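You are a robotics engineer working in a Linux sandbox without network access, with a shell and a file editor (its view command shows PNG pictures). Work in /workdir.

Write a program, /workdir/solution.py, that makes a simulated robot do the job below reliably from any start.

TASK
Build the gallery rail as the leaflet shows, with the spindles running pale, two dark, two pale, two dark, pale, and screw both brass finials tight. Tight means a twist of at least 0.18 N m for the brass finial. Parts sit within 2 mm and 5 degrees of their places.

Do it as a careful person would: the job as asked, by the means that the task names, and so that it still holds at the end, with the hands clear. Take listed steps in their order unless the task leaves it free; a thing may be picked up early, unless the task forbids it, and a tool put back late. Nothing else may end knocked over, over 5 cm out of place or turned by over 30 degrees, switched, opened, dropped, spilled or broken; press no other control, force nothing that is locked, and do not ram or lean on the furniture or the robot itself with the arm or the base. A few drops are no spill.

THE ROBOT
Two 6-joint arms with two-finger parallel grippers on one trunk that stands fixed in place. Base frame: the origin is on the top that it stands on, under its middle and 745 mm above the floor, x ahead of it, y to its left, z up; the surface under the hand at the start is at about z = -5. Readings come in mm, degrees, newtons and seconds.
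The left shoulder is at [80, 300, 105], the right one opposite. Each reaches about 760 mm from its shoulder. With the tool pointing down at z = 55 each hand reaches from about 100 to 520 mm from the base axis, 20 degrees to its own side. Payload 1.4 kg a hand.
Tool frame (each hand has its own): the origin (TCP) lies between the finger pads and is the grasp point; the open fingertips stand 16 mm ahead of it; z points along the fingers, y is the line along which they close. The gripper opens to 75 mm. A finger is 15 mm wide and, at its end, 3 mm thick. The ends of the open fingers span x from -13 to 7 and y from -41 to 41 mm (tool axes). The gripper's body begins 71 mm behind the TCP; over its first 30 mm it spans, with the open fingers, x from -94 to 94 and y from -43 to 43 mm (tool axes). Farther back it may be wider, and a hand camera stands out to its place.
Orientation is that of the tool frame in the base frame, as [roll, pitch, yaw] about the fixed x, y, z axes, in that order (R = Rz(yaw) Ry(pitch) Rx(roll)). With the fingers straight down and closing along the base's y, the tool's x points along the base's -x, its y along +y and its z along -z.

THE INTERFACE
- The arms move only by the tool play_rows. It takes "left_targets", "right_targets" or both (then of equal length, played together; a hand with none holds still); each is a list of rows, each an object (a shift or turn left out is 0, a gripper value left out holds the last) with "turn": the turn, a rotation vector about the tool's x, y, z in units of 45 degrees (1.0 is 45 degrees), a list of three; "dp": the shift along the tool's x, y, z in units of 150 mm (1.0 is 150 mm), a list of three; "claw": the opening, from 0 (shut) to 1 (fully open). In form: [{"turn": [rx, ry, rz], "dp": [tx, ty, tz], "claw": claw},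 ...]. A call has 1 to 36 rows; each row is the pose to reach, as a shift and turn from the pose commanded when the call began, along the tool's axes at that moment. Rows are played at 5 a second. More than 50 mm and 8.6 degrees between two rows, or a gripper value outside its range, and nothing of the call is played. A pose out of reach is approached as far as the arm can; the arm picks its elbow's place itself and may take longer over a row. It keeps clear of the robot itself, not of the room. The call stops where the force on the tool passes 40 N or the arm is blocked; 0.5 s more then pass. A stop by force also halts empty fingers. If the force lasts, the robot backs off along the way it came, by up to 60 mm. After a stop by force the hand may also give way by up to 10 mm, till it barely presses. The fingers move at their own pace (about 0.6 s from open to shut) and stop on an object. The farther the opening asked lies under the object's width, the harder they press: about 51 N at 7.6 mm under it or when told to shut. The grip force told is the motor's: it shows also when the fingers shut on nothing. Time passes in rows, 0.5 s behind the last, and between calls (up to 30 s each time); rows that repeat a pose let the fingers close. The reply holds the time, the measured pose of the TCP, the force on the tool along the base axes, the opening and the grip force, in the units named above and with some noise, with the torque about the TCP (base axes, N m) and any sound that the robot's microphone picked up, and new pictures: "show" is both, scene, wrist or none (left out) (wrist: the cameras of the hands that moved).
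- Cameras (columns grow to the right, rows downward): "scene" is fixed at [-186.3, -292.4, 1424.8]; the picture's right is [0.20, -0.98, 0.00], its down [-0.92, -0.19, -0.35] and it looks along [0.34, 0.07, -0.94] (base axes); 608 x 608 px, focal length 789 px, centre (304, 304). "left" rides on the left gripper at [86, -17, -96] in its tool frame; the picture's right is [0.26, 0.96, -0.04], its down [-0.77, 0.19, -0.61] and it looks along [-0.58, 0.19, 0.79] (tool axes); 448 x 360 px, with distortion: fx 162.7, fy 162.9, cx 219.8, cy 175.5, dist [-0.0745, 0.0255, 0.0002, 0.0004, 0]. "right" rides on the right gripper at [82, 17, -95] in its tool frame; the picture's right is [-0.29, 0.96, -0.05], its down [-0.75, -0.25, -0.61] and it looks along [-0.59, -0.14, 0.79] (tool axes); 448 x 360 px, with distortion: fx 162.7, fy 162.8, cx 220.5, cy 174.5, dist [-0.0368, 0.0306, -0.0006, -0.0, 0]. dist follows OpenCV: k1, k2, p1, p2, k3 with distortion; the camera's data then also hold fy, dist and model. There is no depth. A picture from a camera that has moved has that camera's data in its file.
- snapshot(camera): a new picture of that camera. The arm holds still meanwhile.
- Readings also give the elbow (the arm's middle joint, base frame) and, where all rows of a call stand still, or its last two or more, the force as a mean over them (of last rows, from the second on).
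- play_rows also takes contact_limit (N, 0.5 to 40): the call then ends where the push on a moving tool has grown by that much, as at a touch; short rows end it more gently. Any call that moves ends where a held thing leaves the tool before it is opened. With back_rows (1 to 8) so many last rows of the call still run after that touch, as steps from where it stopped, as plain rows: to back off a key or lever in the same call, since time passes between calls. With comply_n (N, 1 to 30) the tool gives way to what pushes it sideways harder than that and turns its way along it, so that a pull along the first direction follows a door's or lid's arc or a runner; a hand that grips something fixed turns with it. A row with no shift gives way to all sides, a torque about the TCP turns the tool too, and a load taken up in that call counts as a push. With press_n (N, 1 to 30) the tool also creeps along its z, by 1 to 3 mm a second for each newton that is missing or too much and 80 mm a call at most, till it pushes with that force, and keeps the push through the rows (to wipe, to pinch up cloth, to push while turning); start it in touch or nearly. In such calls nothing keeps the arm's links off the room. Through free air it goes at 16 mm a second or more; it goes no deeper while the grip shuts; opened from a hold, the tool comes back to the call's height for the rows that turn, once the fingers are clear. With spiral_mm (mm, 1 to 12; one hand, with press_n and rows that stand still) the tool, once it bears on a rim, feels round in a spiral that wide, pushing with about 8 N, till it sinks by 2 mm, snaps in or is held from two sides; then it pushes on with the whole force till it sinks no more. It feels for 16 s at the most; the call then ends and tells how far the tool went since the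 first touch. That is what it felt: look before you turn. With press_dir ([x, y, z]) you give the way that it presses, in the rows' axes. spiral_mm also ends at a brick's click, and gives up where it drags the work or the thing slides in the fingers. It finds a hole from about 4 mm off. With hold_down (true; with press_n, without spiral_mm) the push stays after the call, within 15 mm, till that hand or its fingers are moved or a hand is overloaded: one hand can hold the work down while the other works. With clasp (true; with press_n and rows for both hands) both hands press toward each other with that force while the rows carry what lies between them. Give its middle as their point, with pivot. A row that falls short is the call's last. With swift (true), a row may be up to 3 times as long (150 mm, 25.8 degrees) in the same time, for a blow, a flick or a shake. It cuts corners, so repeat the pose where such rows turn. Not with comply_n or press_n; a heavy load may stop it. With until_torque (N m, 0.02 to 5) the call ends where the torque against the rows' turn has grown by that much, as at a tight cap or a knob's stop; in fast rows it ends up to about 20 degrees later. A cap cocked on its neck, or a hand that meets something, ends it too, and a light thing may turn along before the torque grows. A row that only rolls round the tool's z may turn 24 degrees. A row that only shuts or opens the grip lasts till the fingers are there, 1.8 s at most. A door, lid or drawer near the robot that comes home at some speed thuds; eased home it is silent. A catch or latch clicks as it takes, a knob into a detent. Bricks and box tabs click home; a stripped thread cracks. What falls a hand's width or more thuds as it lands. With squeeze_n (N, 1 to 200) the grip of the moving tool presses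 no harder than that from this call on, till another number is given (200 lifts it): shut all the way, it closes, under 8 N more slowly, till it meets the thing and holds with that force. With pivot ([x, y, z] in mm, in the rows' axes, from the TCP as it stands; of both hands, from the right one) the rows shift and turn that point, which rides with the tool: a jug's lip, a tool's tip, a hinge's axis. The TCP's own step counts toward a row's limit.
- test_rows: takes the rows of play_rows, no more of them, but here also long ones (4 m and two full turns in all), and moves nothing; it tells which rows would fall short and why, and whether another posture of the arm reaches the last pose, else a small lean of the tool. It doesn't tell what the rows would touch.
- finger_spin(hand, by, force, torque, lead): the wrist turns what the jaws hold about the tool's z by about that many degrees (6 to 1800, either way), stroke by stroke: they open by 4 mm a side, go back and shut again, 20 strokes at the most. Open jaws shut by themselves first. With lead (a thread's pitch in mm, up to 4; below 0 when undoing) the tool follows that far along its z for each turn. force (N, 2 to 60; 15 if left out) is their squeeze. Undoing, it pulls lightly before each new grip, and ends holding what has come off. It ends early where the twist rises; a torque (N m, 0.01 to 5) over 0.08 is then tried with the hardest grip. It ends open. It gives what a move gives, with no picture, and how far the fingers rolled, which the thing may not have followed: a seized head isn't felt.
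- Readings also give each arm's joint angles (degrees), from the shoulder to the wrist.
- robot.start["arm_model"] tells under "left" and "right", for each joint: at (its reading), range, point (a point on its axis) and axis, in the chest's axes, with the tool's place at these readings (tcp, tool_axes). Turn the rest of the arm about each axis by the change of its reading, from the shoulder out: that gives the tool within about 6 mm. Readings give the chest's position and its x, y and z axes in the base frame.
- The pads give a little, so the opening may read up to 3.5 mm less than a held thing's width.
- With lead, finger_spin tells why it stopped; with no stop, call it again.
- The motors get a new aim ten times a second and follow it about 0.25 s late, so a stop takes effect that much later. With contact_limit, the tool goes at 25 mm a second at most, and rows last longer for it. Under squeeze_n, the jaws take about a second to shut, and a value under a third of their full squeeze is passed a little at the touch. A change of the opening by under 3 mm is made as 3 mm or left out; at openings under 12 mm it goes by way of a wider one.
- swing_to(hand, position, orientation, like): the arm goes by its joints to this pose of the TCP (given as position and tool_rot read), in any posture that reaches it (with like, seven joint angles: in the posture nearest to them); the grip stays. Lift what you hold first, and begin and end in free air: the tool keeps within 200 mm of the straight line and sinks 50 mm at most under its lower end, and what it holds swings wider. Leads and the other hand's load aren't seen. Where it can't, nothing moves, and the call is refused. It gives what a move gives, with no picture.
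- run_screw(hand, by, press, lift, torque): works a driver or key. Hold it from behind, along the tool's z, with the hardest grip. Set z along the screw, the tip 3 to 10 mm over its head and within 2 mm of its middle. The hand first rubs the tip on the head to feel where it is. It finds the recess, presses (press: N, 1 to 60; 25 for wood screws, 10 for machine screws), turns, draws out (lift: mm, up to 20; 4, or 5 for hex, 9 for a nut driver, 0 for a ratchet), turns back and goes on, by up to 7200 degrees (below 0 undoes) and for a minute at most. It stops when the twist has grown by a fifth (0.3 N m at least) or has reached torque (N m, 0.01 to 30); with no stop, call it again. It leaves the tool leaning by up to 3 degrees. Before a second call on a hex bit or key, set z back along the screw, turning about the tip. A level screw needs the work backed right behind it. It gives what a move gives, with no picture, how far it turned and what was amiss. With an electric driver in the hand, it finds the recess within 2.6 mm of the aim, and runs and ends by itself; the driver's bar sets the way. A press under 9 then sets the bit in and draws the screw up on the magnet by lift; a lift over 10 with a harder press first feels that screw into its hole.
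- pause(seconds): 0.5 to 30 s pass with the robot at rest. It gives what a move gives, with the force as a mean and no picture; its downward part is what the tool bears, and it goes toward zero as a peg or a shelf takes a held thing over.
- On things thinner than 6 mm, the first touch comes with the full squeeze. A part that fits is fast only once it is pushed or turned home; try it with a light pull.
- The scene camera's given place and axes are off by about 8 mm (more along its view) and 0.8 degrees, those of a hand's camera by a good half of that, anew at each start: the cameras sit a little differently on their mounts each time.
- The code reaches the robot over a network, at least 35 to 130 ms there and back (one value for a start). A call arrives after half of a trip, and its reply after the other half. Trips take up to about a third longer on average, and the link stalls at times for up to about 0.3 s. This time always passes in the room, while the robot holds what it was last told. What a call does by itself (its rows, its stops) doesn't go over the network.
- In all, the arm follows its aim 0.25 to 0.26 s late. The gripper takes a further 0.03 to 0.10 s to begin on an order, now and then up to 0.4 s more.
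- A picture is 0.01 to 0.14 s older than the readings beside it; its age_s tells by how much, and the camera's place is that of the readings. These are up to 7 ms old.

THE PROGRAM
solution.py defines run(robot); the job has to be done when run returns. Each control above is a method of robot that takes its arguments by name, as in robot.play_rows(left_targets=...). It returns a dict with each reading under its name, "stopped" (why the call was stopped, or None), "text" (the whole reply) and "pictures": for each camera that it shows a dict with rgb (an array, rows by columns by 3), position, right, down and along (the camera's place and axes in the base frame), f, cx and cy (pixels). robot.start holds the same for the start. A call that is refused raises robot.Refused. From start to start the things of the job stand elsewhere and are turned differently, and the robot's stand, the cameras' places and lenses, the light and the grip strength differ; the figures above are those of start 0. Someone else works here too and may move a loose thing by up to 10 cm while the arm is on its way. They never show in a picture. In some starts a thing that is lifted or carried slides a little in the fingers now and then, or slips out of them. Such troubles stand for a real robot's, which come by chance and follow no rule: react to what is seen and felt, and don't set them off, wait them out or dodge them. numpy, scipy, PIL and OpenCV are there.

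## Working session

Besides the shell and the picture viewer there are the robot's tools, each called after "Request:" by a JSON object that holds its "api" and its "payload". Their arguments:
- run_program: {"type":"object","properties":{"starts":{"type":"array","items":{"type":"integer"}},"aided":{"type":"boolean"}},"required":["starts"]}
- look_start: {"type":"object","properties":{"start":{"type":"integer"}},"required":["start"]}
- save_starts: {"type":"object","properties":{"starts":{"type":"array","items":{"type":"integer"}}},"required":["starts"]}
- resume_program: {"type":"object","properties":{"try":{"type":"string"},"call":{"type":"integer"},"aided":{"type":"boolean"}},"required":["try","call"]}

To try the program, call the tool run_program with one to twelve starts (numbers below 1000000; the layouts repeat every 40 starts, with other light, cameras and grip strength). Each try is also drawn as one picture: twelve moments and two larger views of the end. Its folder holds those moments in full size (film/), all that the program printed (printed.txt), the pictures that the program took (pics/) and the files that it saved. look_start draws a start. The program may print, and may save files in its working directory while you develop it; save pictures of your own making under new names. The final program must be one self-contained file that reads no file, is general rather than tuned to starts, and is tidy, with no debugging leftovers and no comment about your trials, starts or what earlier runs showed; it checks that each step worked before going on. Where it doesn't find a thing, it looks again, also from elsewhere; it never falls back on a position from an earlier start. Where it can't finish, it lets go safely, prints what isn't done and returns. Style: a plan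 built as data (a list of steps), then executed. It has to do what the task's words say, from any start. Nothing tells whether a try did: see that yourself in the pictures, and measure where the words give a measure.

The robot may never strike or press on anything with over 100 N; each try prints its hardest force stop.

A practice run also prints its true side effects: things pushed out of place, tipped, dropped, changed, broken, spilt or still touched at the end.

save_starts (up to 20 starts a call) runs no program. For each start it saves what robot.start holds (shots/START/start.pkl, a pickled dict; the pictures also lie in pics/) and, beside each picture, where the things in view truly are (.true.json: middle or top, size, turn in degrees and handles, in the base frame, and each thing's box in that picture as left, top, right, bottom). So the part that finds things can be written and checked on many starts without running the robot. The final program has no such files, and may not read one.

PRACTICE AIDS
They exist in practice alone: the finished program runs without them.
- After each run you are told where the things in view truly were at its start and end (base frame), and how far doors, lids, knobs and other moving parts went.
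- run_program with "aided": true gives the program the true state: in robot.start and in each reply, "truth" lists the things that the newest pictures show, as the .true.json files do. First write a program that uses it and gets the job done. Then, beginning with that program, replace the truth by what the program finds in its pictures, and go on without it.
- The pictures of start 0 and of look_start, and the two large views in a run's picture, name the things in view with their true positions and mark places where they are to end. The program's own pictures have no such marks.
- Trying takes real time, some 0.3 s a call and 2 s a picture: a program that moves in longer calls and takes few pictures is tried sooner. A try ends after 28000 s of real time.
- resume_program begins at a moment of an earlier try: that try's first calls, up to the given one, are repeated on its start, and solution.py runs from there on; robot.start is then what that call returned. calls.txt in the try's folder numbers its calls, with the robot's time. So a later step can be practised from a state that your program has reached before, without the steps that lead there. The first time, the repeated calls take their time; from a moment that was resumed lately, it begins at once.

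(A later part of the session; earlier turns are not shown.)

```bash
cd /workdir && cat src/f_calibration.py src/g_paths.py src/h_arm.py
```

```text
# ----------------------------------------------------------------------------- what the readings miss

# An arm's errors: joint offsets, sag per N m, and steps of the camera on its mount and of the arm on its foot.
OFFSETS, SAG, MOUNT, FOOT = slice(0, 6), slice(6, 10), slice(10, 16), slice(16, 22)
USUAL_ERRORS = np.array([0] * 6 + [0.03, 0.07, 0.3, 0.8] + [0] * 12)
ERROR_SPREAD = np.array([1.2, 0.7, 0.9, 2, 2, 3] + [0.02, 0.05, 0.1, 0.25] + [0.5] * 3 + [4] * 3 + [0.3, 1, 0.1, 2, 2.5, 1.5])
JOINT_PLAY = np.array([0.14, 0.06, 0.06, 0.08, 0.08, 0.1])
BOARD_SPREAD = np.array([15.0, 15, 5, 3])
TABLE_HEIGHT = -5.0


def true_joints(side, joints, errors):
    return joints + errors[..., OFFSETS] + (errors[..., SAG] * gravity_torques(side, joints)) @ np.eye(6)[1:5]


def footing(side, errors):
    """How the whole arm stands off its drawing, in the base frame."""
    return nudged(shift(shoulder(side)), errors[..., FOOT]) @ shift(-shoulder(side))


@dataclass
class Sighting:
    """The board as a hand's camera saw it."""
    side: int
    joints: np.ndarray
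    board: np.ndarray
    information: np.ndarray


class Calibration:
    """Finds the board's place and each arm's errors from all sightings of the board."""

    def __init__(self, mounts):
        self.mounts = mounts
        self.values = np.concatenate([(0, 0, BOARD_THICKNESS + TABLE_HEIGHT, 0), USUAL_ERRORS, USUAL_ERRORS])
        self.expected = self.values.copy()
        self.spread = np.concatenate([BOARD_SPREAD, ERROR_SPREAD, ERROR_SPREAD])
        self.covariance = np.diag(self.spread ** 2)
        self.sightings = []

    @staticmethod
    def columns(side):
        """Where the board's place and this arm's errors stand among the values."""
        return np.concatenate([np.arange(4), 4 + np.arange(len(ERROR_SPREAD)) + len(ERROR_SPREAD) * (side < 0)])

    def errors(self, side):
        return self.values[self.columns(side)[4:]]

    def board(self):
        return flat(self.values[:4])

    def expect_board(self, spot):
        self.values[:4] = self.expected[:4] = spot

    def knows(self, arm):
        return arm is not None and sum(sighting.side == arm.side for sighting in self.sightings) >= 4

    def mount(self, side):
        return nudged(self.mounts[side], self.errors(side)[MOUNT])

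    def predict(self, side, joints):
        """The board in the camera's frame at each of these readings, and its step for each value."""
        values = self.values[self.columns(side)]
        values = values + np.vstack([0 * values, 0.01 * np.eye(len(values))])[:, None]
        errors = values[..., 4:]
        tools = footing(side, errors) @ tool_pose(side, true_joints(side, joints, errors))
        boards = inverse(tools @ nudged(self.mounts[side], errors[..., MOUNT])) @ flat(values[..., :4])
        return boards[0], np.moveaxis(difference(boards[0], boards[1:]), 0, -1) / 0.01

    @staticmethod
    def play(slopes):
        """The covariance of the board's step that the joints' play makes."""
        return slopes[..., 4:10] * JOINT_PLAY ** 2 @ np.swapaxes(slopes[..., 4:10], -1, -2)

    def doubt(self, side, joints):
        """The covariance of the board's step from where a picture at these readings should show it."""
        slopes, columns = self.predict(side, joints[None])[1][0], self.columns(side)
        return slopes @ self.covariance[np.ix_(columns, columns)] @ slopes.T + self.play(slopes)

    def weigh(self, side, sightings):
        boards, slopes = self.predict(side, np.array([sighting.joints for sighting in sightings]))
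        misses = difference(boards, np.array([sighting.board for sighting in sightings]))
        information = np.array([sighting.information for sighting in sightings])
        return misses, slopes, information @ np.linalg.inv(np.eye(6) + self.play(slopes) @ information)

    def add(self, sighting):
        """Takes a sighting in; gives the joints' play that explains what is left of it."""
        self.sightings = [each for each in self.sightings
                          if each.side != sighting.side or norm(each.joints - sighting.joints) > 2] + [sighting]
        for _ in range(3 if len(self.sightings) < 20 else 1):
            information, pull = np.diag(self.spread ** -2), (self.expected - self.values) / self.spread ** 2
            for side in {sighting.side for sighting in self.sightings}:
                misses, slopes, weights = self.weigh(side, [each for each in self.sightings if each.side == side])
                surprise = np.einsum("ni,nij,nj->n", misses, weights, misses)
                weights = weights / (1 + surprise / (20 + 3 * np.median(surprise)))[:, None, None]
                columns = self.columns(side)
                information[np.ix_(columns, columns)] += np.einsum("nia,nij,njb->ab", slopes, weights, slopes)
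                pull[columns] += np.einsum("nia,nij,nj->a", slopes, weights, misses)
            self.covariance = np.linalg.inv(information)
            self.values = self.values + self.covariance @ pull
        miss, slopes, weights = (each[0] for each in self.weigh(sighting.side, [sighting]))
        return JOINT_PLAY ** 2 * (slopes[:, 4:10].T @ weights @ miss)

# ----------------------------------------------------------------------------- finding ways

SWEEP = np.array([6.0, 6, 6, 3.5, 3, 2.5])      # about how far a degree of each joint moves the hand
JOINT_RESERVE = np.array([3.0, 3, 22, 3, 12, 3])
ROBOT_GAP, TRAVEL_GAP = 35.0, 18.0


class Trouble(Exception):
    """A step cannot go on as planned."""


def in_range(joints, reserve=0.0):
    low, high = JOINT_LOW + JOINT_RESERVE + reserve, JOINT_HIGH - np.minimum(JOINT_RESERVE, 12) - reserve
    return ((joints >= low) & (joints <= high)).all(-1)


def effort(start, end):
    return norm((end - start) * SWEEP)


def stretch(start, end, spacing=10.0):
    return np.linspace(start, end, int(effort(start, end) / spacing) + 2)


@dataclass
class Room:
    """What one arm has to keep clear of."""
    side: int
    stand: np.ndarray           # the frame in which its joints are reckoned
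    carried: np.ndarray         # balls that cover the hand and its load, in the tool frame
    boxes: list
    robot: np.ndarray           # balls that cover the rest of the robot
    floor: float

    def clearance(self, joints):
        """The smallest gap at each of these postures; a gap to the robot counts for less."""
        balls = arm_balls(self.side, self.stand, joints, self.carried)
        trunk, links = len(LINK_BALLS[0]), sum(map(len, LINK_BALLS))
        own, balls = balls[:, :trunk + len(LINK_BALLS[1])], balls[:, trunk:]
        centres, radii = balls[..., :3], balls[..., 3]
        gaps = centres[..., 2] - radii - self.floor
        for part in self.boxes:
            near = centres[..., 2] - radii < part.corners()[:, 2].max() + 2 * TRAVEL_GAP
            gaps[near] = np.minimum(gaps[near], part.distance(centres[near]) - radii[near])
        bulky = balls[:, radii[0] > 8]
        others = (cdist(bulky[..., :3].reshape(-1, 3), self.robot[:, :3]) - self.robot[:, 3]).min(1)
        others = (others.reshape(len(balls), -1) - bulky[..., 3]).min(1)
        hand = balls[:, links - trunk:][:, self.carried[:, 3] > 8]
        itself = (norm(hand[:, :, None, :3] - own[:, None, :, :3]) - hand[:, :, None, 3] - own[:, None, :, 3]).min((1, 2))
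        return np.minimum(gaps.min(1), np.minimum(others, itself) - ROBOT_GAP + TRAVEL_GAP)

    def way(self, start, goal):
        """Postures that lead from one to the other through free air; it may be tight near both ends."""
        ends = np.array([start, goal])
        tight = self.clearance(ends) - 1

        def free_part(one, other):
            path = stretch(one, other)
            needed = np.minimum((tight + 0.12 * effort(ends, path[:, None])).min(1), TRAVEL_GAP)
            return path[:np.append(self.clearance(path) < needed, True).argmax()], len(path)

        def free(one, other):
            path, length = free_part(one, other)
            return len(path) == length

        def grow(tree, target):
            branch = min(tree, key=lambda branch: effort(branch[-1], target))
            path, length = free_part(branch[-1], target)
            if len(path) > 2 or len(path) == length:
                tree.append(branch + [path[-1 if len(path) == length else -2]])
            return len(path) == length

        trees = [[start]], [[goal]]
        for number in range(400):
            one, other = trees[number % 2], trees[1 - number % 2]
            if number:
                target = start + RANDOM.random() * (goal - start) + RANDOM.normal(size=6) * min(8 + number / 2, 45)
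                grow(one, np.clip(target, JOINT_LOW + JOINT_RESERVE, JOINT_HIGH - np.minimum(JOINT_RESERVE, 12)))
            if grow(other, one[-1][-1]):
                return shortened(trees[0][-1] + trees[1][-1][::-1][1:], free)
        raise Trouble("there is no free way for the arm")


def shortened(corners, free):
    for _ in range(25 * (len(corners) > 2)):
        first, last = np.sort(RANDOM.integers(len(corners) - 1, size=2))
        one, other = (corners[index] + RANDOM.random() * (corners[index + 1] - corners[index]) for index in (first, last))
        if first < last and free(one, other):
            corners = corners[:first + 1] + [one, other] + corners[last + 1:]
    return np.vstack([stretch(one, other, 5.0) for one, other in zip(corners, corners[1:])])

# ----------------------------------------------------------------------------- the robot at work

ROW_SHIFT, ROW_TURN, MOST_ROWS = 44.0, 7.6, 36
LAG_SHARE = np.array([0.6, 0.6, 0.3])
OUT_OF_REACH = "out of reach"
PARKED = np.array([-70.0, 0, 88, 84, 90, 0])


class Bench:
    """The robot and what is known of the things before it.  Poses are in the board's frame."""

    def __init__(self, robot):
        self.robot, self.reply = robot, robot.start
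        self.arms = [Arm(self, name) for name in SIDES]
        self.calibration = Calibration({arm.side: arm.field.frame for arm in self.arms})
        self.things, self.views, self.scene = [], [], None
        self.board_found = False
        self.floor = PARTS_TOP      # how low the arms may go; the table, once the parts are known

    def call(self, control, **arguments):
        try:
            self.reply = getattr(self.robot, control)(**arguments)
        except self.robot.Refused as refusal:
            raise Trouble(f"the robot refused a move ({refusal})") from refusal
        return self.reply

    def base(self):
        return inverse(self.calibration.board())

    def but(self, *things):
        return [thing for thing in self.things if thing not in things]

    def all_of(self, *shapes):
        return [thing for thing in self.things if thing.shape in shapes]

    def near(self, point):
        return [thing for thing in self.things if min(part.distance(point) for part in thing.boxes()) < 15]

    def loads(self):
        return [Thing(arm.held.shape, arm.load_frame()) for arm in self.arms if arm.held]

    @contextmanager
    def imagined(self, added=(), without=()):
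        """Lets things count as there, or as not there, for a while."""
        self.things = self.but(*without) + list(added)
        try:
            yield
        finally:
            self.things = self.but(*added) + list(without)

    def blank_robot(self, view, own=None):
        """Marks the pixels that the robot fills."""
        pieces = [part.moved(self.base()).corners() for part in FOOT_PLATES]
        balls = [move_balls(self.base(), TRUNK_BALLS)]
        for arm in self.arms:
            if arm is own:
                tool = view.frame @ inverse(self.calibration.mount(arm.side))
                pieces += [place(tool, piece) for piece in hand_outlines(arm.opening)]
            balls.append(arm_balls(arm.side, arm.stand(), arm.true(arm.joints), arm.balls()[:0 if arm is own else None]))
        view.blind |= view.mask(pieces, margin=3 if self.calibration.knows(own) else 8)
        view.blind |= view.mask([], np.vstack(balls), margin=3)


class Arm:
    def __init__(self, bench, name):
        self.bench, self.name, self.side = bench, name, SIDES[name]
        self.trim = np.zeros(6)     # the joints' play, as last seen
        self.held = self.grip = self.first_grip = None
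        self.watched = None         # the point of the other hand's work that it has its camera on
        self.command = self.read_tool()
        picture = bench.robot.start["pictures"][name]
        self.field = View(picture, inverse(self.command) @ camera_pose(picture))    # what its camera takes in well
        self.field.blind = ndimage.maximum_filter(self.field.blind, 41) | self.field.mask(hand_outlines(FULL_OPENING), margin=10)

    @property
    def other(self):
        return next(arm for arm in self.bench.arms if arm is not self)

    def reading(self, name):
        return self.bench.reply[f"{self.name}_{name}"]

    def read_tool(self):
        return pose(Rotation.from_euler("xyz", self.reading("tool_rot"), degrees=True).as_matrix(), self.reading("position"))

    @property
    def joints(self):
        joints = joints_for(self.side, self.read_tool())
        return joints if np.isfinite(joints).all() else np.delete(self.reading("joint angles"), 2)

    @property
    def opening(self):
        return self.reading("gripper_width")

    def true(self, joints):
        return true_joints(self.side, joints, self.bench.calibration.errors(self.side)) + self.trim

    def stand(self):
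        return self.bench.base() @ footing(self.side, self.bench.calibration.errors(self.side))

    def tool(self, joints=None):
        """Where the tool truly is at these readings."""
        return self.stand() @ tool_pose(self.side, self.true(self.joints if joints is None else joints))

    def posture(self, tools):
        """The readings at which the tool truly is at these poses."""
        wanted = joints_for(self.side, inverse(self.stand()) @ tools)
        known = np.isfinite(wanted).all(-1, keepdims=True)
        wanted = joints = np.where(known, wanted, JOINT_LOW - 90)
        for _ in range(2):
            joints = joints + wanted - self.true(joints)
        return joints

    def balls(self, opening=None, load=None):
        """Balls that cover the hand and a load, which is a shape and its frame in the tool's."""
        balls = hand_balls(self.side, self.opening if opening is None else opening)
        return balls if load is None else np.vstack([balls, move_balls(load[1], load[0].balls)])

    def load(self):
        return self.held and (self.held.shape, self.grip)

    def load_frame(self):
        return self.tool() @ self.grip

    def room(self, opening=None, load=None, without=(), alone=True):
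        """What this arm has to keep clear of; alone, it takes the other arm to be parked."""
        base, other = self.bench.base(), self.other
        boxes = [part for thing in self.bench.but(*without) for part in thing.boxes()]
        rest = arm_balls(other.side, base, PARKED if alone else other.joints, other.balls(load=other.load()))
        return Room(self.side, self.stand(), self.balls(opening, load), boxes + [part.moved(base) for part in FOOT_PLATES],
                    np.vstack([move_balls(base, TRUNK_BALLS), rest[rest[:, 3] > 8]]), self.bench.floor)

    def play(self, tools, opening=None, **options):
        """Plays one row for each pose; tells why the robot stopped early, if it did."""
        rows = [{"turn": list(step[:3] / 45), "dp": list(step[3:] / 150)} for step in difference(self.command, tools)]
        if opening is not None:
            rows = [dict(row, claw=float(np.clip(opening / FULL_OPENING, 0, 1))) for row in rows]
        self.command = self.read_tool()
        reply = self.bench.call("play_rows", **{f"{self.name}_targets": rows}, **options)
        stopped = reply["stopped"] or (OUT_OF_REACH if OUT_OF_REACH in reply["text"] else None)
        self.command = self.read_tool() if stopped else tools[-1]
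        report(reply, self)  # dev
        if self.held and self.opening < self.held.shape.size.min() / 2 - 1:
            thing, self.held = self.held, None
            thing.frame = self.load_frame()
            self.bench.things = self.bench.but(thing) + [thing]
            raise Trouble(f"the {thing.shape.name} slipped out of the fingers")
        return stopped

    def follow(self, path, speed=1.0, opening=None, **options):
        """Moves along postures that lie close together, at a share of the top speed, working off part of the lag."""
        lag = origin(self.read_tool()) - origin(self.command)
        self.command = shift(lag * LAG_SHARE) @ self.command
        self.command = self.command @ pose(rotation(difference(self.command, self.read_tool())[:3] * LAG_SHARE[2]))
        tools = np.concatenate([[self.command], tool_pose(self.side, path)])
        steps = difference(tools[:-1], tools[1:])
        clock = np.maximum(norm(steps[:, :3]) / ROW_TURN, norm(steps[:, 3:]) / ROW_SHIFT)
        clock = np.cumsum(np.append(clock[0] * speed, clock[1:] / speed))
        ticks = np.linspace(0, clock[-1], int(clock[-1]) + 2)[1:]
        tools = tool_pose(self.side, np.column_stack([np.interp(ticks, clock, column) for column in path.T]))
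        for first in range(0, len(tools), MOST_ROWS):
            if stopped := self.play(tools[first:first + MOST_ROWS], opening, **options):
                return stopped
        return None

    def line(self, target, speed=0.4, partly=False, **options):
        """Takes the tool straight to a pose or, partly, as far toward it as the arm reaches."""
        start = self.tool()
        step = difference(start, target)
        path = self.posture(blend(start, target, np.linspace(0, 1, int(max(norm(step[:3]), norm(step[3:]) / 4)) + 2)))
        reached = np.append(((path < JOINT_LOW - 3) | (path > JOINT_HIGH + 3)).any(-1), True).argmax()
        if reached < len(path) and not partly:
            raise Trouble(f"the {self.name} arm does not reach that far")
        return self.follow(path[:reached], speed, **options) if reached > 1 else None

    def settle(self, target, within=0.6, tries=4):
        """Works off what the joints' friction leaves between the tool and a pose, sideways above all."""
        for _ in range(tries):
            if norm((origin(self.tool()) - origin(target)) * (1, 1, 0.25)) < within:
                return
            self.line(target)

    def sink(self, depth, force, stir=0.0):
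        """Moves down, in circles of so many mm, until it is that deep or meets that force."""
        steps = np.linspace(0, -depth, min(int(abs(depth) / (0.8 if stir else 2)) + 2, MOST_ROWS))[1:, None]
        tools = shift(steps * self.stand()[2, :3] + stir * np.resize(circle(8), (len(steps), 3))) @ self.command
        return self.play(tools, contact_limit=force)

    def relax(self):
        """Takes the strain off whatever the hand presses on."""
        step = difference(self.command, self.read_tool())
        if norm(step) > 4:
            self.play(blend(self.command, self.read_tool(), np.linspace(0, 1, int(norm(step) / 7) + 3)[1:MOST_ROWS]))

    def travel(self, goal, opening=None, alone=True):
        """Goes to a posture through free air, after the other arm has made way."""
        if alone:
            self.other.park()
        self.trim, self.watched = np.zeros(6), None
        for _ in range(4):
            widest = self.opening if opening is None else max(opening, self.opening)
            path = self.room(widest, self.load(), alone=False).way(self.true(self.joints), self.true(goal))
            stopped = self.follow(path + np.linspace(self.joints - path[0], goal - path[-1], len(path)), opening=opening)
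            if effort(self.joints, goal) < 25:
                return
            if stopped not in (None, OUT_OF_REACH):
                raise Trouble(f"the {self.name} arm was stopped on its way ({stopped})")
            trace(self.name, "fell short", self.joints - goal)  # dev
        raise Trouble(f"the {self.name} arm does not get where it should")

    def park(self):
        if effort(self.joints, PARKED) > 30:
            self.travel(PARKED, alone=False)

    def fingers(self, opening):
        self.play(np.array([self.command] * 3), opening)

    def look(self):
        """A picture from this hand; where it shows the board, it also improves the calibration."""
        calibration = self.bench.calibration
        picture = self.bench.robot.snapshot(camera=self.name)["pictures"][self.name]
        joints = joints_for(self.side, camera_pose(picture) @ inverse(calibration.mounts[self.side]))
        view = View(picture, self.tool(joints) @ calibration.mount(self.side), self, joints)
        self.bench.blank_robot(view, self)
        if self.bench.board_found:
            self.sight_board(view)
        seen(view)  # dev
        return view

    def sight_board(self, view):
        calibration = self.bench.calibration
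        doubt = calibration.doubt(self.side, view.joints)
        view.frame = self.tool(view.joints) @ calibration.mount(self.side)
        found = align(view, doubt, self.bench.but(*self.bench.all_of(BOARD)) + self.bench.loads())
        step = difference(AS_IS, found.frame)
        view.anchored = found.matched >= 45 and found.share >= 0.72 and step @ np.linalg.solve(doubt, step) < 45
        if found.matched > 20: trace(self.name, "board", found.matched, found.share, step, step @ np.linalg.solve(doubt, step))  # dev
        if view.anchored:
            self.trim = calibration.add(Sighting(self.side, view.joints, inverse(view.frame) @ found.frame, found.information))
            view.frame = self.tool(view.joints) @ calibration.mount(self.side)


def align(view, doubt, covers):
    """Where the view shows the board, whose step from its expected pose has this covariance."""
    spread, prior = np.linalg.cholesky(doubt), np.linalg.inv(doubt) / 3
    if np.sqrt(np.trace(doubt[3:, 3:])) < 6 or view.hidden(BOARD.inside, []).mean() > 0.85:
        return fit([view], BOARD_TOP, AS_IS, prior, covers)
    covered, holes = view.coverage(view.colour_map("warm"), BOARD, AS_IS), view.hole_map()

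    def score(steps):
        frames = nudged(AS_IS, steps @ spread.T)
        return covered(frames) + view.look_up(holes, view.project(place(frames, HOLES))).mean(-1) - norm(steps) ** 2 / 200

    fits = []
    while len(fits) < 4 and not any(each.share > 0.9 for each in fits):
        guess = nudged(AS_IS, spread @ climb(score, RANDOM.normal(size=(500, 6)), 0.6, kept=15)[0])
        fits += [fit([view], BOARD_TOP, guess, prior, moved(covers, guess), reaches)
                 for reaches in ((3, 3, 2, 2), (6, 5, 4, 3, 2, 2))]
    return max(fits, key=lambda each: each.share)


def moved(things, frame):
    return [Thing(thing.shape, frame @ thing.frame) for thing in things]
```

```bash
cd /workdir && cat src/i_survey.py src/j_routes.py
```

```text
# ----------------------------------------------------------------------------- finding things

LOOKOUT = np.array([0.0, -20, 100, 84, 90, 0])
SWINGS, WIDER_SWINGS = (0, 55, -55), (80, 28, -28, -80)
WORK_AREA = np.array([[-120.0, -900], [850, 900]])
RESTING = looseness((0.5, 0.5, 10), (10, 10, 2))


def lookout(swing):
    return LOOKOUT + swing * np.eye(6)[0]


def sweep(bench, swings=SWINGS):
    """Pictures all round each arm, from close above its own foot; the arms end parked."""
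    views = []
    for arm in bench.arms:
        for swing in swings:
            arm.travel(lookout(swing), FULL_OPENING)
            views.append(arm.look())
        arm.park()
    return views


def overview(bench):
    """The scene camera's picture, set right by the board."""
    picture = bench.robot.snapshot(camera="scene")["pictures"]["scene"]
    view = View(picture, bench.base() @ camera_pose(picture))
    bench.blank_robot(view)
    if bench.board_found:
        slopes = difference(AS_IS, view.frame @ inverse(nudged(view.frame, np.eye(6) * 0.01))).T / 0.01
        doubt = slopes @ np.linalg.inv(looseness(0.8, 9)) @ slopes.T
        view.frame = inverse(align(view, doubt, bench.but(*bench.all_of(BOARD))).frame) @ view.frame
    seen(view)  # dev
    bench.scene = view
    return view


def on_table(bench, spots):
    """Those of the spots that lie around the board or within the table's edges, as the scene camera shows them."""
    table = ndimage.grey_opening(bench.scene.colour_map("any", bench.things) <= 0, 9)
    shown = bench.scene.look_up(ndimage.grey_closing(table, 75), bench.scene.project(spots[:, :3]))
    return spots[shown | (BOARD.bounds.distance(spots[:, :3]) < 170)]


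def strewn(bench, count):
    """Random spots (x, y, z, heading) at the table's height before the robot."""
    spots = RANDOM.uniform([*WORK_AREA[0], 0, -180], [*WORK_AREA[1], 0, 180], (count, 4))
    spots[:, :2], spots[:, 2] = place(bench.base(), spots[:, :3])[:, :2], TABLE
    return spots


def scattered(centre, reach, count):
    return RANDOM.uniform([-reach, -reach, 0, -180], [reach, reach, 0, 180], (count, 4)) + (*centre[:2], TABLE, 0)


def search(views, shape, known, spots):
    """The spot and stance in which the views show the shape best, and how clearly (up to 1 a view)."""
    images = [view.colour_map(shape.colour, known) for view in views]
    spread = np.array([1, 1, 0, 0]) * np.median(shape.size) / 4 + [2, 2, 0, 1200 / shape.size.max()]
    found = []
    for stance in shape.stances:
        def score(spots):
            return sum(view.presence(image, shape, flat(spots) @ stance) for view, image in zip(views, images))

        cores = place(flat(spots) @ stance, shape.middle + (shape.inside[:8] - shape.middle) / 2)
        promise = sum(view.look_up(image, view.project(cores)).mean(-1) for view, image in zip(views, images))
        spot, clarity = climb(score, spots[np.argsort(-promise)[:len(spots) // 25 + 100]], spread)
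        found.append((clarity, spot, stance))
    return sorted(found, key=lambda each: -each[0])


def find_board(bench, views):
    """Makes the board the frame of everything; its row of holes is on the robot's side."""
    images = [view.colour_map("warm") for view in views]
    level = BOARD_THICKNESS + TABLE_HEIGHT

    def presence(spots):
        return np.array([view.presence(image, BOARD, bench.base() @ flat(spots)) for view, image in zip(views, images)])

    spot, clarity = climb(lambda spots: presence(spots).sum(0),
                          RANDOM.uniform([100, -500, level, -180], [600, 500, level, 0], (6000, 4)), [20, 20, 0, 6])
    trace("board", spot, clarity)  # dev
    if clarity < 0.6:
        return
    order = np.argsort(-presence([spot])[:, 0])
    bench.calibration.expect_board(spot)
    bench.things = [Thing(BOARD, AS_IS), Thing(CLAMPS, AS_IS)] + [Thing(ROD, shift(rod)) for rod in RODS]
    for view in (views[index] for index in order):
        if view.arm:
            view.arm.trim = np.zeros(6)
            view.arm.sight_board(view)
    bench.board_found = bool(bench.calibration.sightings)


def viewpoints(arm, room, target, distances, lean=22, count=2500):
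    """Free postures in which the hand's camera faces a point; with the tool's poses and the camera's places."""
    leans = RANDOM.normal(size=(count, 3)) * (lean, lean, 0)
    tools = pose(rotation(leans)) @ turn(UP, RANDOM.uniform(-180, 180, count)) @ TOOL_DOWN
    rays = unit(RANDOM.uniform([-0.55, -0.7, 1], [0.55, -0.2, 1], (count, 3))) * RANDOM.uniform(*distances, (count, 1))
    tools = shift(target - origin(tools @ arm.field.frame @ shift(rays))) @ tools
    postures, eyes = arm.posture(tools), origin(tools @ arm.field.frame)
    good = in_range(postures, 4) & (angle_between(eyes - target, UP) < 35 + lean)
    good &= np.cumsum(good) <= 600
    if good.any():
        good[good] = room.clearance(arm.true(postures[good])) > 1.5 * TRAVEL_GAP
    return postures[good], tools[good], eyes[good]


def share_in_sight(arm, tools, points, things, balls):
    """How many of the points the hand's camera shows at each tool pose, past its fingers, the things and the balls."""
    eyes = origin(tools @ arm.field.frame)[:, None]
    shown = ~arm.field.hidden(place(inverse(tools), points), [])
    for part in (part for thing in things for part in thing.boxes()):
        shown &= part.entry(eyes, points - eyes, margin=1) > 0.98
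    centres = balls[:, :3] - eyes
    along = unit(points - eyes) @ np.swapaxes(centres, 1, 2)
    nearest = np.clip(along, 0, 0.96 * norm(points - eyes)[..., None])
    return (shown & (norm(centres)[:, None] ** 2 + nearest * (nearest - 2 * along) > (balls[:, 3] + 4) ** 2).all(-1)).mean(-1)


def board_in_sight(arm, tools, balls):
    return share_in_sight(arm, tools, BOARD_TOP.inside[::3], arm.bench.but(*arm.bench.all_of(BOARD)), balls)


def calibrate(bench, arm, count=6):
    """Looks at the board from postures that differ as much as they can."""
    views, room = [], arm.room(FULL_OPENING)
    for _ in range(count):
        choices = [viewpoints(arm, room, point + 20 * Y, (210, 340), count=1500) for point in (RODS[0] * 0.7, 0 * X, RODS[1] * 0.7)]
        postures, tools, _ = map(np.concatenate, zip(*choices))
        if not len(postures):
            break
        earlier = np.array([each.joints for each in bench.calibration.sightings if each.side == arm.side] + [LOOKOUT])
        novelty = cdist(postures * (1, 1, 1, 1, 1.5, 0.7), earlier * (1, 1, 1, 1, 1.5, 0.7)).min(1)
        novelty *= np.minimum(board_in_sight(arm, tools, room.robot), 0.5) / 0.5
        arm.travel(postures[(novelty - effort(arm.joints, postures) / 40).argmax()])
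        views.append(arm.look())
    return views


def refresh(bench, views):
    """Gives earlier hand pictures the benefit of the calibration as it now stands."""
    for view in views:
        if view.arm:
            view.arm.trim = np.zeros(6)
            view.frame = view.arm.tool(view.joints) @ bench.calibration.mount(view.arm.side)


def close_view(bench, things, earlier):
    """A picture of things from close by, from another side than the earlier ones, and with the board if it can be."""
    points = np.vstack([thing.probes() for thing in things])
    points, options = points[RANDOM.permutation(len(points))[:50]], []
    target = (points.min(0) + points.max(0)) / 2
    covers, nearest = bench.but(*things, *bench.near(target)), 160 + 0.6 * norm(points - target).max()
    for arm, distances in itertools.product(bench.arms, ((nearest, nearest + 80), (nearest + 80, nearest + 230))):
        room = replace(arm.room(FULL_OPENING), floor=PARTS_TOP)
        postures, tools, eyes = viewpoints(arm, room, target, distances)
        novelty = np.min([angle_between(eyes - target, view.eye - target) for view in earlier] + [np.full(len(eyes), 50)], 0)
        merit = 150 * share_in_sight(arm, tools, points, covers, room.robot) + 30 * board_in_sight(arm, tools, room.robot)
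        merit += novelty - norm(eyes - target) / 5 - effort(arm.joints, postures) / 40 - effort(arm.other.joints, PARKED) / 40
        options += [(value, arm, posture) for value, posture in zip(merit, postures)]
    if not options:
        raise Trouble("no hand gets a view of that spot")
    _, arm, posture = max(options, key=lambda option: option[0])
    arm.travel(posture, FULL_OPENING)
    return arm.look()


def recognise(views, shapes, centre, reach, others):
    """The thing of one of these shapes whose outline two of the views show best near a point, if any."""
    found = []
    for shape in shapes:
        for clarity, spot, stance in search(views, shape, others, scattered(centre, reach, 3000 + 100 * reach)):
            if clarity < 0.3 * len(views):
                continue
            standing, covers = abs(stance[2, 2]) > 0.5, others + Thing(shape, flat(spot)).contents()
            swings = ((0, 30, 60) if shape is POST else (0,)) if standing else range(0, 360, 30 if shape is FINIAL else 180)
            for swing in swings:
                fits = [fit([view], shape, flat(spot + (0, 0, 0, swing)), RESTING, covers, (6, 4, 3, 2, 2), stance) for view in views]
                fits = sorted(fits, key=lambda each: -each.share * min(each.matched, 40))[:2]
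                apart = norm(origin(fits[0].frame) - origin(fits[1].frame))
                merit = np.mean([each.share * min(each.matched / 12, 1) for each in fits]) + clarity / len(views) / 2 - apart / 100
                found.append((merit, Thing(shape, levelled(fits[0].frame) @ stance)))
                trace("   ?", shape.name, round(stance[2, 2]), swing, clarity, [(f.matched, f.share) for f in fits], apart, merit)  # dev
    return max(found, key=lambda each: each[0], default=(0, None))


def examine(bench, guess, shapes, views):
    """What close pictures, which are added to the views, show at the place of a guess."""
    close = []
    for enough in (np.inf, 1.05, 0.95, 0.85):
        with bench.imagined(added=[guess]):
            close.append(close_view(bench, [guess], close))
        views.append(close[-1])
        if len(close) > 1:
            merit, thing = recognise(close, shapes, guess.middle(), 40, bench.things)
            if merit > enough:
                return thing
            if merit < 0.4 + 0.08 * len(close):
                break
    return None


def levelled(frame):
    return flat([*origin(frame)[:2], TABLE, heading(frame)])


def find(bench, views, shapes, around=None):
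    """A thing of one of these shapes that is not yet known: picks a likely spot, then looks at it closely."""
    mistaken = []
    for _ in range(4):
        spots = on_table(bench, strewn(bench, 100000) if around is None else scattered(around, 160, 15000))
        for spot in mistaken:
            spots = spots[norm(spots[:, :2] - spot[:2]) > 70]
        if not len(spots):
            break
        clarity, spot, stance, shape = max((search(views, shape, bench.things, spots)[0] + (shape,) for shape in shapes),
                                           key=lambda each: each[0])
        trace("candidate", shape.name, clarity, place(bench.calibration.board(), [spot[:3]])[0])  # dev
        if clarity < 0.5:
            break
        with suppress(Trouble):
            if thing := examine(bench, Thing(shape, flat(spot) @ stance), shapes, views):
                trace("found", thing.shape.name, place(bench.calibration.board(), [thing.middle()])[0], thing.frame[2, 2], true_place(bench, thing.shape, thing.frame))  # dev
                return thing
        mistaken.append(spot)
    return None


def sketch(bench, views, shape):
    """Enters a large thing where the views show it best, without a closer look."""
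    spots = strewn(bench, 60000) if shape is LEAFLET else on_table(bench, strewn(bench, 60000))
    clarity, spot, stance = search(views, shape, bench.but(*bench.all_of(shape)), spots)[0]
    trace("sketch", shape.name, clarity, place(bench.calibration.board(), [spot[:3]])[0])  # dev
    bench.things = bench.but(*bench.all_of(shape)) + [Thing(shape, flat(spot) @ stance)][:int(clarity > 0.5)]


def survey_board(bench):
    """Finds the board and learns each arm's errors by it."""
    views = bench.views
    for swings in (SWINGS, WIDER_SWINGS):
        if not bench.board_found:
            views += sweep(bench, swings)
            find_board(bench, views + [overview(bench)])
            refresh(bench, views)
    if not bench.board_found:
        raise Trouble("the board is nowhere to be seen")
    views.append(overview(bench))
    sketch(bench, views, LEAFLET)
    for arm in bench.arms:
        views += calibrate(bench, arm)
    refresh(bench, views)
    trace("calibration", bench.calibration.values[:4], [sum(s.side == k for s in bench.calibration.sightings) for k in (1, -1)])  # dev
    for shape in (LEAFLET, POST_BLOCK):
        sketch(bench, views, shape)


def survey_parts(bench):
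    for kinds, count in (([RAIL], 1), ([SPINDLE_BLOCK], 1), ([POST, FINIAL], 2)):
        while shapes := [shape for shape in kinds if len(bench.all_of(shape)) < count]:
            thing = find(bench, bench.views, shapes)
            if not thing:
                bench.views = sweep(bench, WIDER_SWINGS) + [overview(bench)]
                raise Trouble(f"a {shapes[0].name} is still missing")
            bench.things += [thing] + thing.contents()
    bench.floor = TABLE

# ----------------------------------------------------------------------------- choosing grips

STAND_OFF, FINGER_PLAY, REGRIP = 50.0, 11.0, 8.0


def hold(spot, lean, short=0.0, skew=(0, 0, 0)):
    """The tool's frame in a thing's; a negative lean brings the camera toward its foot, for a good view."""
    return shift(spot) @ pose(rotation(skew)) @ TOOL_DOWN @ turn(Y, lean) @ shift(-short * UP)


def leaning_cost(lean):
    return abs(lean + 15) / (10 if lean > 0 else 20)


class Handling:
    """The holds for a kind of thing, with their costs; rough ones only serve to fetch it nearer."""

    def __init__(self, width, exact, rough, tips=((0, 0, 0),)):
        self.width, self.tips = width, np.array(tips)
        self.holds, self.costs = map(np.array, zip(*exact, *rough))
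        self.rough = np.arange(len(self.holds)) >= len(exact)


BARREL, MAKESHIFT = 22 * UP, 8
HANDLING = {
    SPINDLE: Handling(12.5, [(hold(66 * UP, lean), leaning_cost(lean)) for lean in (-45, -30, -15, 0, 12)]
                      + [(hold(66 * UP, lean, 11), 6) for lean in (-62, 48)],
                      [(hold(36 * UP, lean, 12), 2) for lean in (-130, -110, -90, 50, 70, 90)]),
    POST: Handling(23.5, [(hold(58 * UP, lean, 3), leaning_cost(lean)) for lean in (-60, -45, -30, -15, 0, 15, 30)]
                   + [(hold(60 * UP, lean, 8), 5) for lean in (-62, 48)]
                   + [(hold(38 * UP, lean), MAKESHIFT) for lean in range(-32, 20, 8)]
                   + [(hold(64 * UP, lean, 11), MAKESHIFT) for lean in range(-64, -48, 2)],
                   [(hold(42 * UP, lean, 8), 2) for lean in (-130, -110, -90, 50, 70, 90)]
                   + [(hold(30 * UP, 118, 8), 4)]
                   + [(hold(55 * UP, lean, 0, skew * UP), MAKESHIFT) for lean in (-60, -40) for skew in (-20, 20)]),
    RAIL: Handling(25.4, [(hold((along, 0, 19), lean), abs(along) / 5 + abs(lean) / 10)
                          for along in (0, -25, 25) for lean in (-25, -12, 0, 12)],
                   [(hold((0, 0, 8), 0, 13, skew * X), MAKESHIFT + abs(skew) / 2) for skew in (-14, -7, 7, 14)], RODS),
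    FINIAL: Handling(25.0, [(hold(BARREL, lean, 8), 1 if lean < -30 else 0) for lean in (-74, -62, -20, 0, 20, 47, 58)],
                     [(hold(BARREL, lean, 8), 0) for lean in (-133, -110, -90, 72, 90, 110)]
                     + [(hold(BARREL, lean + side, 12, skew * X), MAKESHIFT + abs(skew) / 5)
                        for side in (-90, 90) for lean in range(-48, 49, 12) for skew in range(-90, 90, 15)]),
}


@dataclass
class Site:
    """Where a thing rests, and at which heights above that it has to find its way into or onto something."""
    frame: np.ndarray
    mouths: tuple = ()

    @property
    def rise(self):
        return max([SPINDLE_TENON, *self.mouths]) + 13


SEATS = {
    SPINDLE: [Site(shift(hole - SPINDLE_TENON * UP), (SPINDLE_TENON,)) for hole in HOLES],
    POST: [Site(shift(rod - POST_TENON * UP), (ROD_TOP + POST_TENON, POST_TENON)) for rod in RODS],
    RAIL: [Site(shift(POST_HEIGHT * UP), (ROD_TOP - POST_HEIGHT, TOP_TENON))],
    FINIAL: [Site(shift(rod + (ROD_TOP - LEAD_IN) * UP), (LEAD_IN,)) for rod in RODS],
}


def over(thing, seat):
    offset = origin(thing.frame) - origin(seat.frame)
    return norm(offset[:2]) < 6 and offset[2] > -10 and thing.frame[2, 2] > 0.95


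def site_of(thing):
    """Where a thing is now; over one of its seats, it has to rise past that seat's mouths."""
    for seat in SEATS[thing.shape]:
        if over(thing, seat):
            return Site(thing.frame, (seat.mouths[0] + origin(seat.frame)[2] - origin(thing.frame)[2],))
    return Site(thing.frame)


def occupant(bench, shape, seat):
    """The thing that is in a seat or stuck on its way into it."""
    return next((thing for thing in bench.all_of(shape) if over(thing, seat)), None)


def span(shape, holds):
    """How wide the thing is between the fingers in each of these holds."""
    return np.where(np.abs(holds[..., 2, 1]) > 0.6, shape.size[2], HANDLING[shape].width)


def strain(postures):
    """A cost for postures with joints near their ends."""
    room = np.minimum(postures - JOINT_LOW - JOINT_RESERVE, JOINT_HIGH - postures)
    return (np.maximum(1 - room / (15, 15, 25, 12, 25, 25), 0) ** 2).sum(-1) * 3


def access(arm, thing, site, holds, leeway=0):
    """What it costs the arm to take or put the thing there, for each of its twins and each hold."""
    tools = site.frame @ thing.shape.twins[:, None] @ holds
    stations = [tools, tools @ shift(-STAND_OFF / 2 * UP), tools @ shift(-STAND_OFF * UP), shift(site.rise * UP) @ tools]
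    postures = arm.posture(np.array(stations))
    reached = in_range(postures[0], 1 - leeway) & in_range(postures, -1.5 - leeway / 2).all(0) & (tools[..., 2, 2] < -0.25)
    costs, widths = np.full(reached.shape, np.inf), span(thing.shape, holds)
    for width in set(widths):
        room, good = arm.room(width + FINGER_PLAY, without=[thing]), reached & (widths == width)
        hands = move_balls(tools[good], room.carried)
        good[good] = (hands[..., 2] - hands[..., 3]).min(-1) > TABLE - leeway
        if good.any():
            gaps = room.clearance(arm.true(postures[:, good].reshape(-1, 6))).reshape(len(stations), -1)
            tightness = 4 / np.maximum(gaps, 1).min(0) + 10 / np.maximum(gaps[2:], 1).min(0)
            costs[good] = np.where(gaps.min(0) > -leeway, tightness + strain(postures[:, good]).max(0), np.inf)
    return costs + np.abs(postures[0, ..., 5]) / 200


def options(bench, thing, site, chosen=True):
    """The least cost of each of the chosen holds for each arm."""
    handling = HANDLING[thing.shape]
    costs = np.full((len(bench.arms), len(handling.holds)), np.inf)
    chosen = chosen & ~(handling.rough & bool(site.mouths))
    costs[:, chosen] = [access(arm, thing, site, handling.holds[chosen]).min(0) for arm in bench.arms]
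    return costs + handling.costs / 2


def table_sites(bench, thing, stances, count):
    """Free places on the table, within easy reach, where the thing can be put down."""
    spots = on_table(bench, strewn(bench, 150 * count))
    base = place(bench.calibration.board(), spots[:, :3])
    reach = np.minimum(*(norm((base - shoulder(side))[:, :2]) for side in SIDES.values()))
    spots = spots[(reach > 130) & (reach < 430) & (base[:, 0] > 140) & (np.abs(base[:, 1]) < 520)]
    frames = flat(spots) @ np.array([stances[number % len(stances)] for number in range(len(spots))])
    points = place(frames, thing.shape.balls[:, :3])
    boxes = [part for each in bench.but(thing) for part in each.boxes()] + [part.moved(bench.base()) for part in FOOT_PLATES]
    gaps = np.min([part.distance(points).min(-1) for part in boxes], 0)
    inside = place(bench.calibration.board(), points)[..., 0].min(-1) > 110
    return [Site(frame) for frame in frames[inside & (gaps > (35 if thing.shape is RAIL else 60))][:count]]


def detours(bench, thing, here, there):
    """First legs to places from which another grip takes the thing on, with the cost of the whole way."""
    sites = table_sites(bench, thing, thing.shape.stances[:2 if thing.shape is POST else 1], 40)
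    if thing.shape is SPINDLE:
        sites += [seat for seat in SEATS[SPINDLE] if not occupant(bench, SPINDLE, seat)]
    chosen = HANDLING[thing.shape].costs < MAKESHIFT
    for costs in (here.min(0), there.min(0)):
        chosen |= costs < np.sort(costs)[4]
    middles = [options(bench, thing, site, chosen) for site in sites]
    onward = [(middle + there).min() for middle in middles]
    for site, middle, rest in zip(sites, middles, onward):
        longer = [(middle + other).min() + further + REGRIP for other, further in zip(middles, onward)]
        yield (here + middle).min() + REGRIP + min(rest, *longer), here + middle, site


def route(bench, thing, here, goal, direct=True):
    """The first leg of the cheapest way to bring a thing to a site: arm, hold and where that leg ends."""
    here, there = here + thing.wear, options(bench, thing, goal)
    legs = [((here + there).min() if direct else np.inf, here + there, goal)]
    if legs[0][0] > REGRIP + 6:
        legs += detours(bench, thing, here, there)
    total, choices, site = min(legs, key=lambda leg: leg[0])
    if not np.isfinite(total):
        raise Trouble(f"no arm can bring the {thing.shape.name} to its place")
    arm, index = np.unravel_index(choices.argmin(), choices.shape)
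    thing.wear = thing.wear + 2 * (choices == choices.min())
    trace("route", thing.shape.name, total, bench.arms[arm].name, index, "direct" if site is goal else origin(site.frame))  # dev
    return bench.arms[arm], HANDLING[thing.shape].holds[index], site
```

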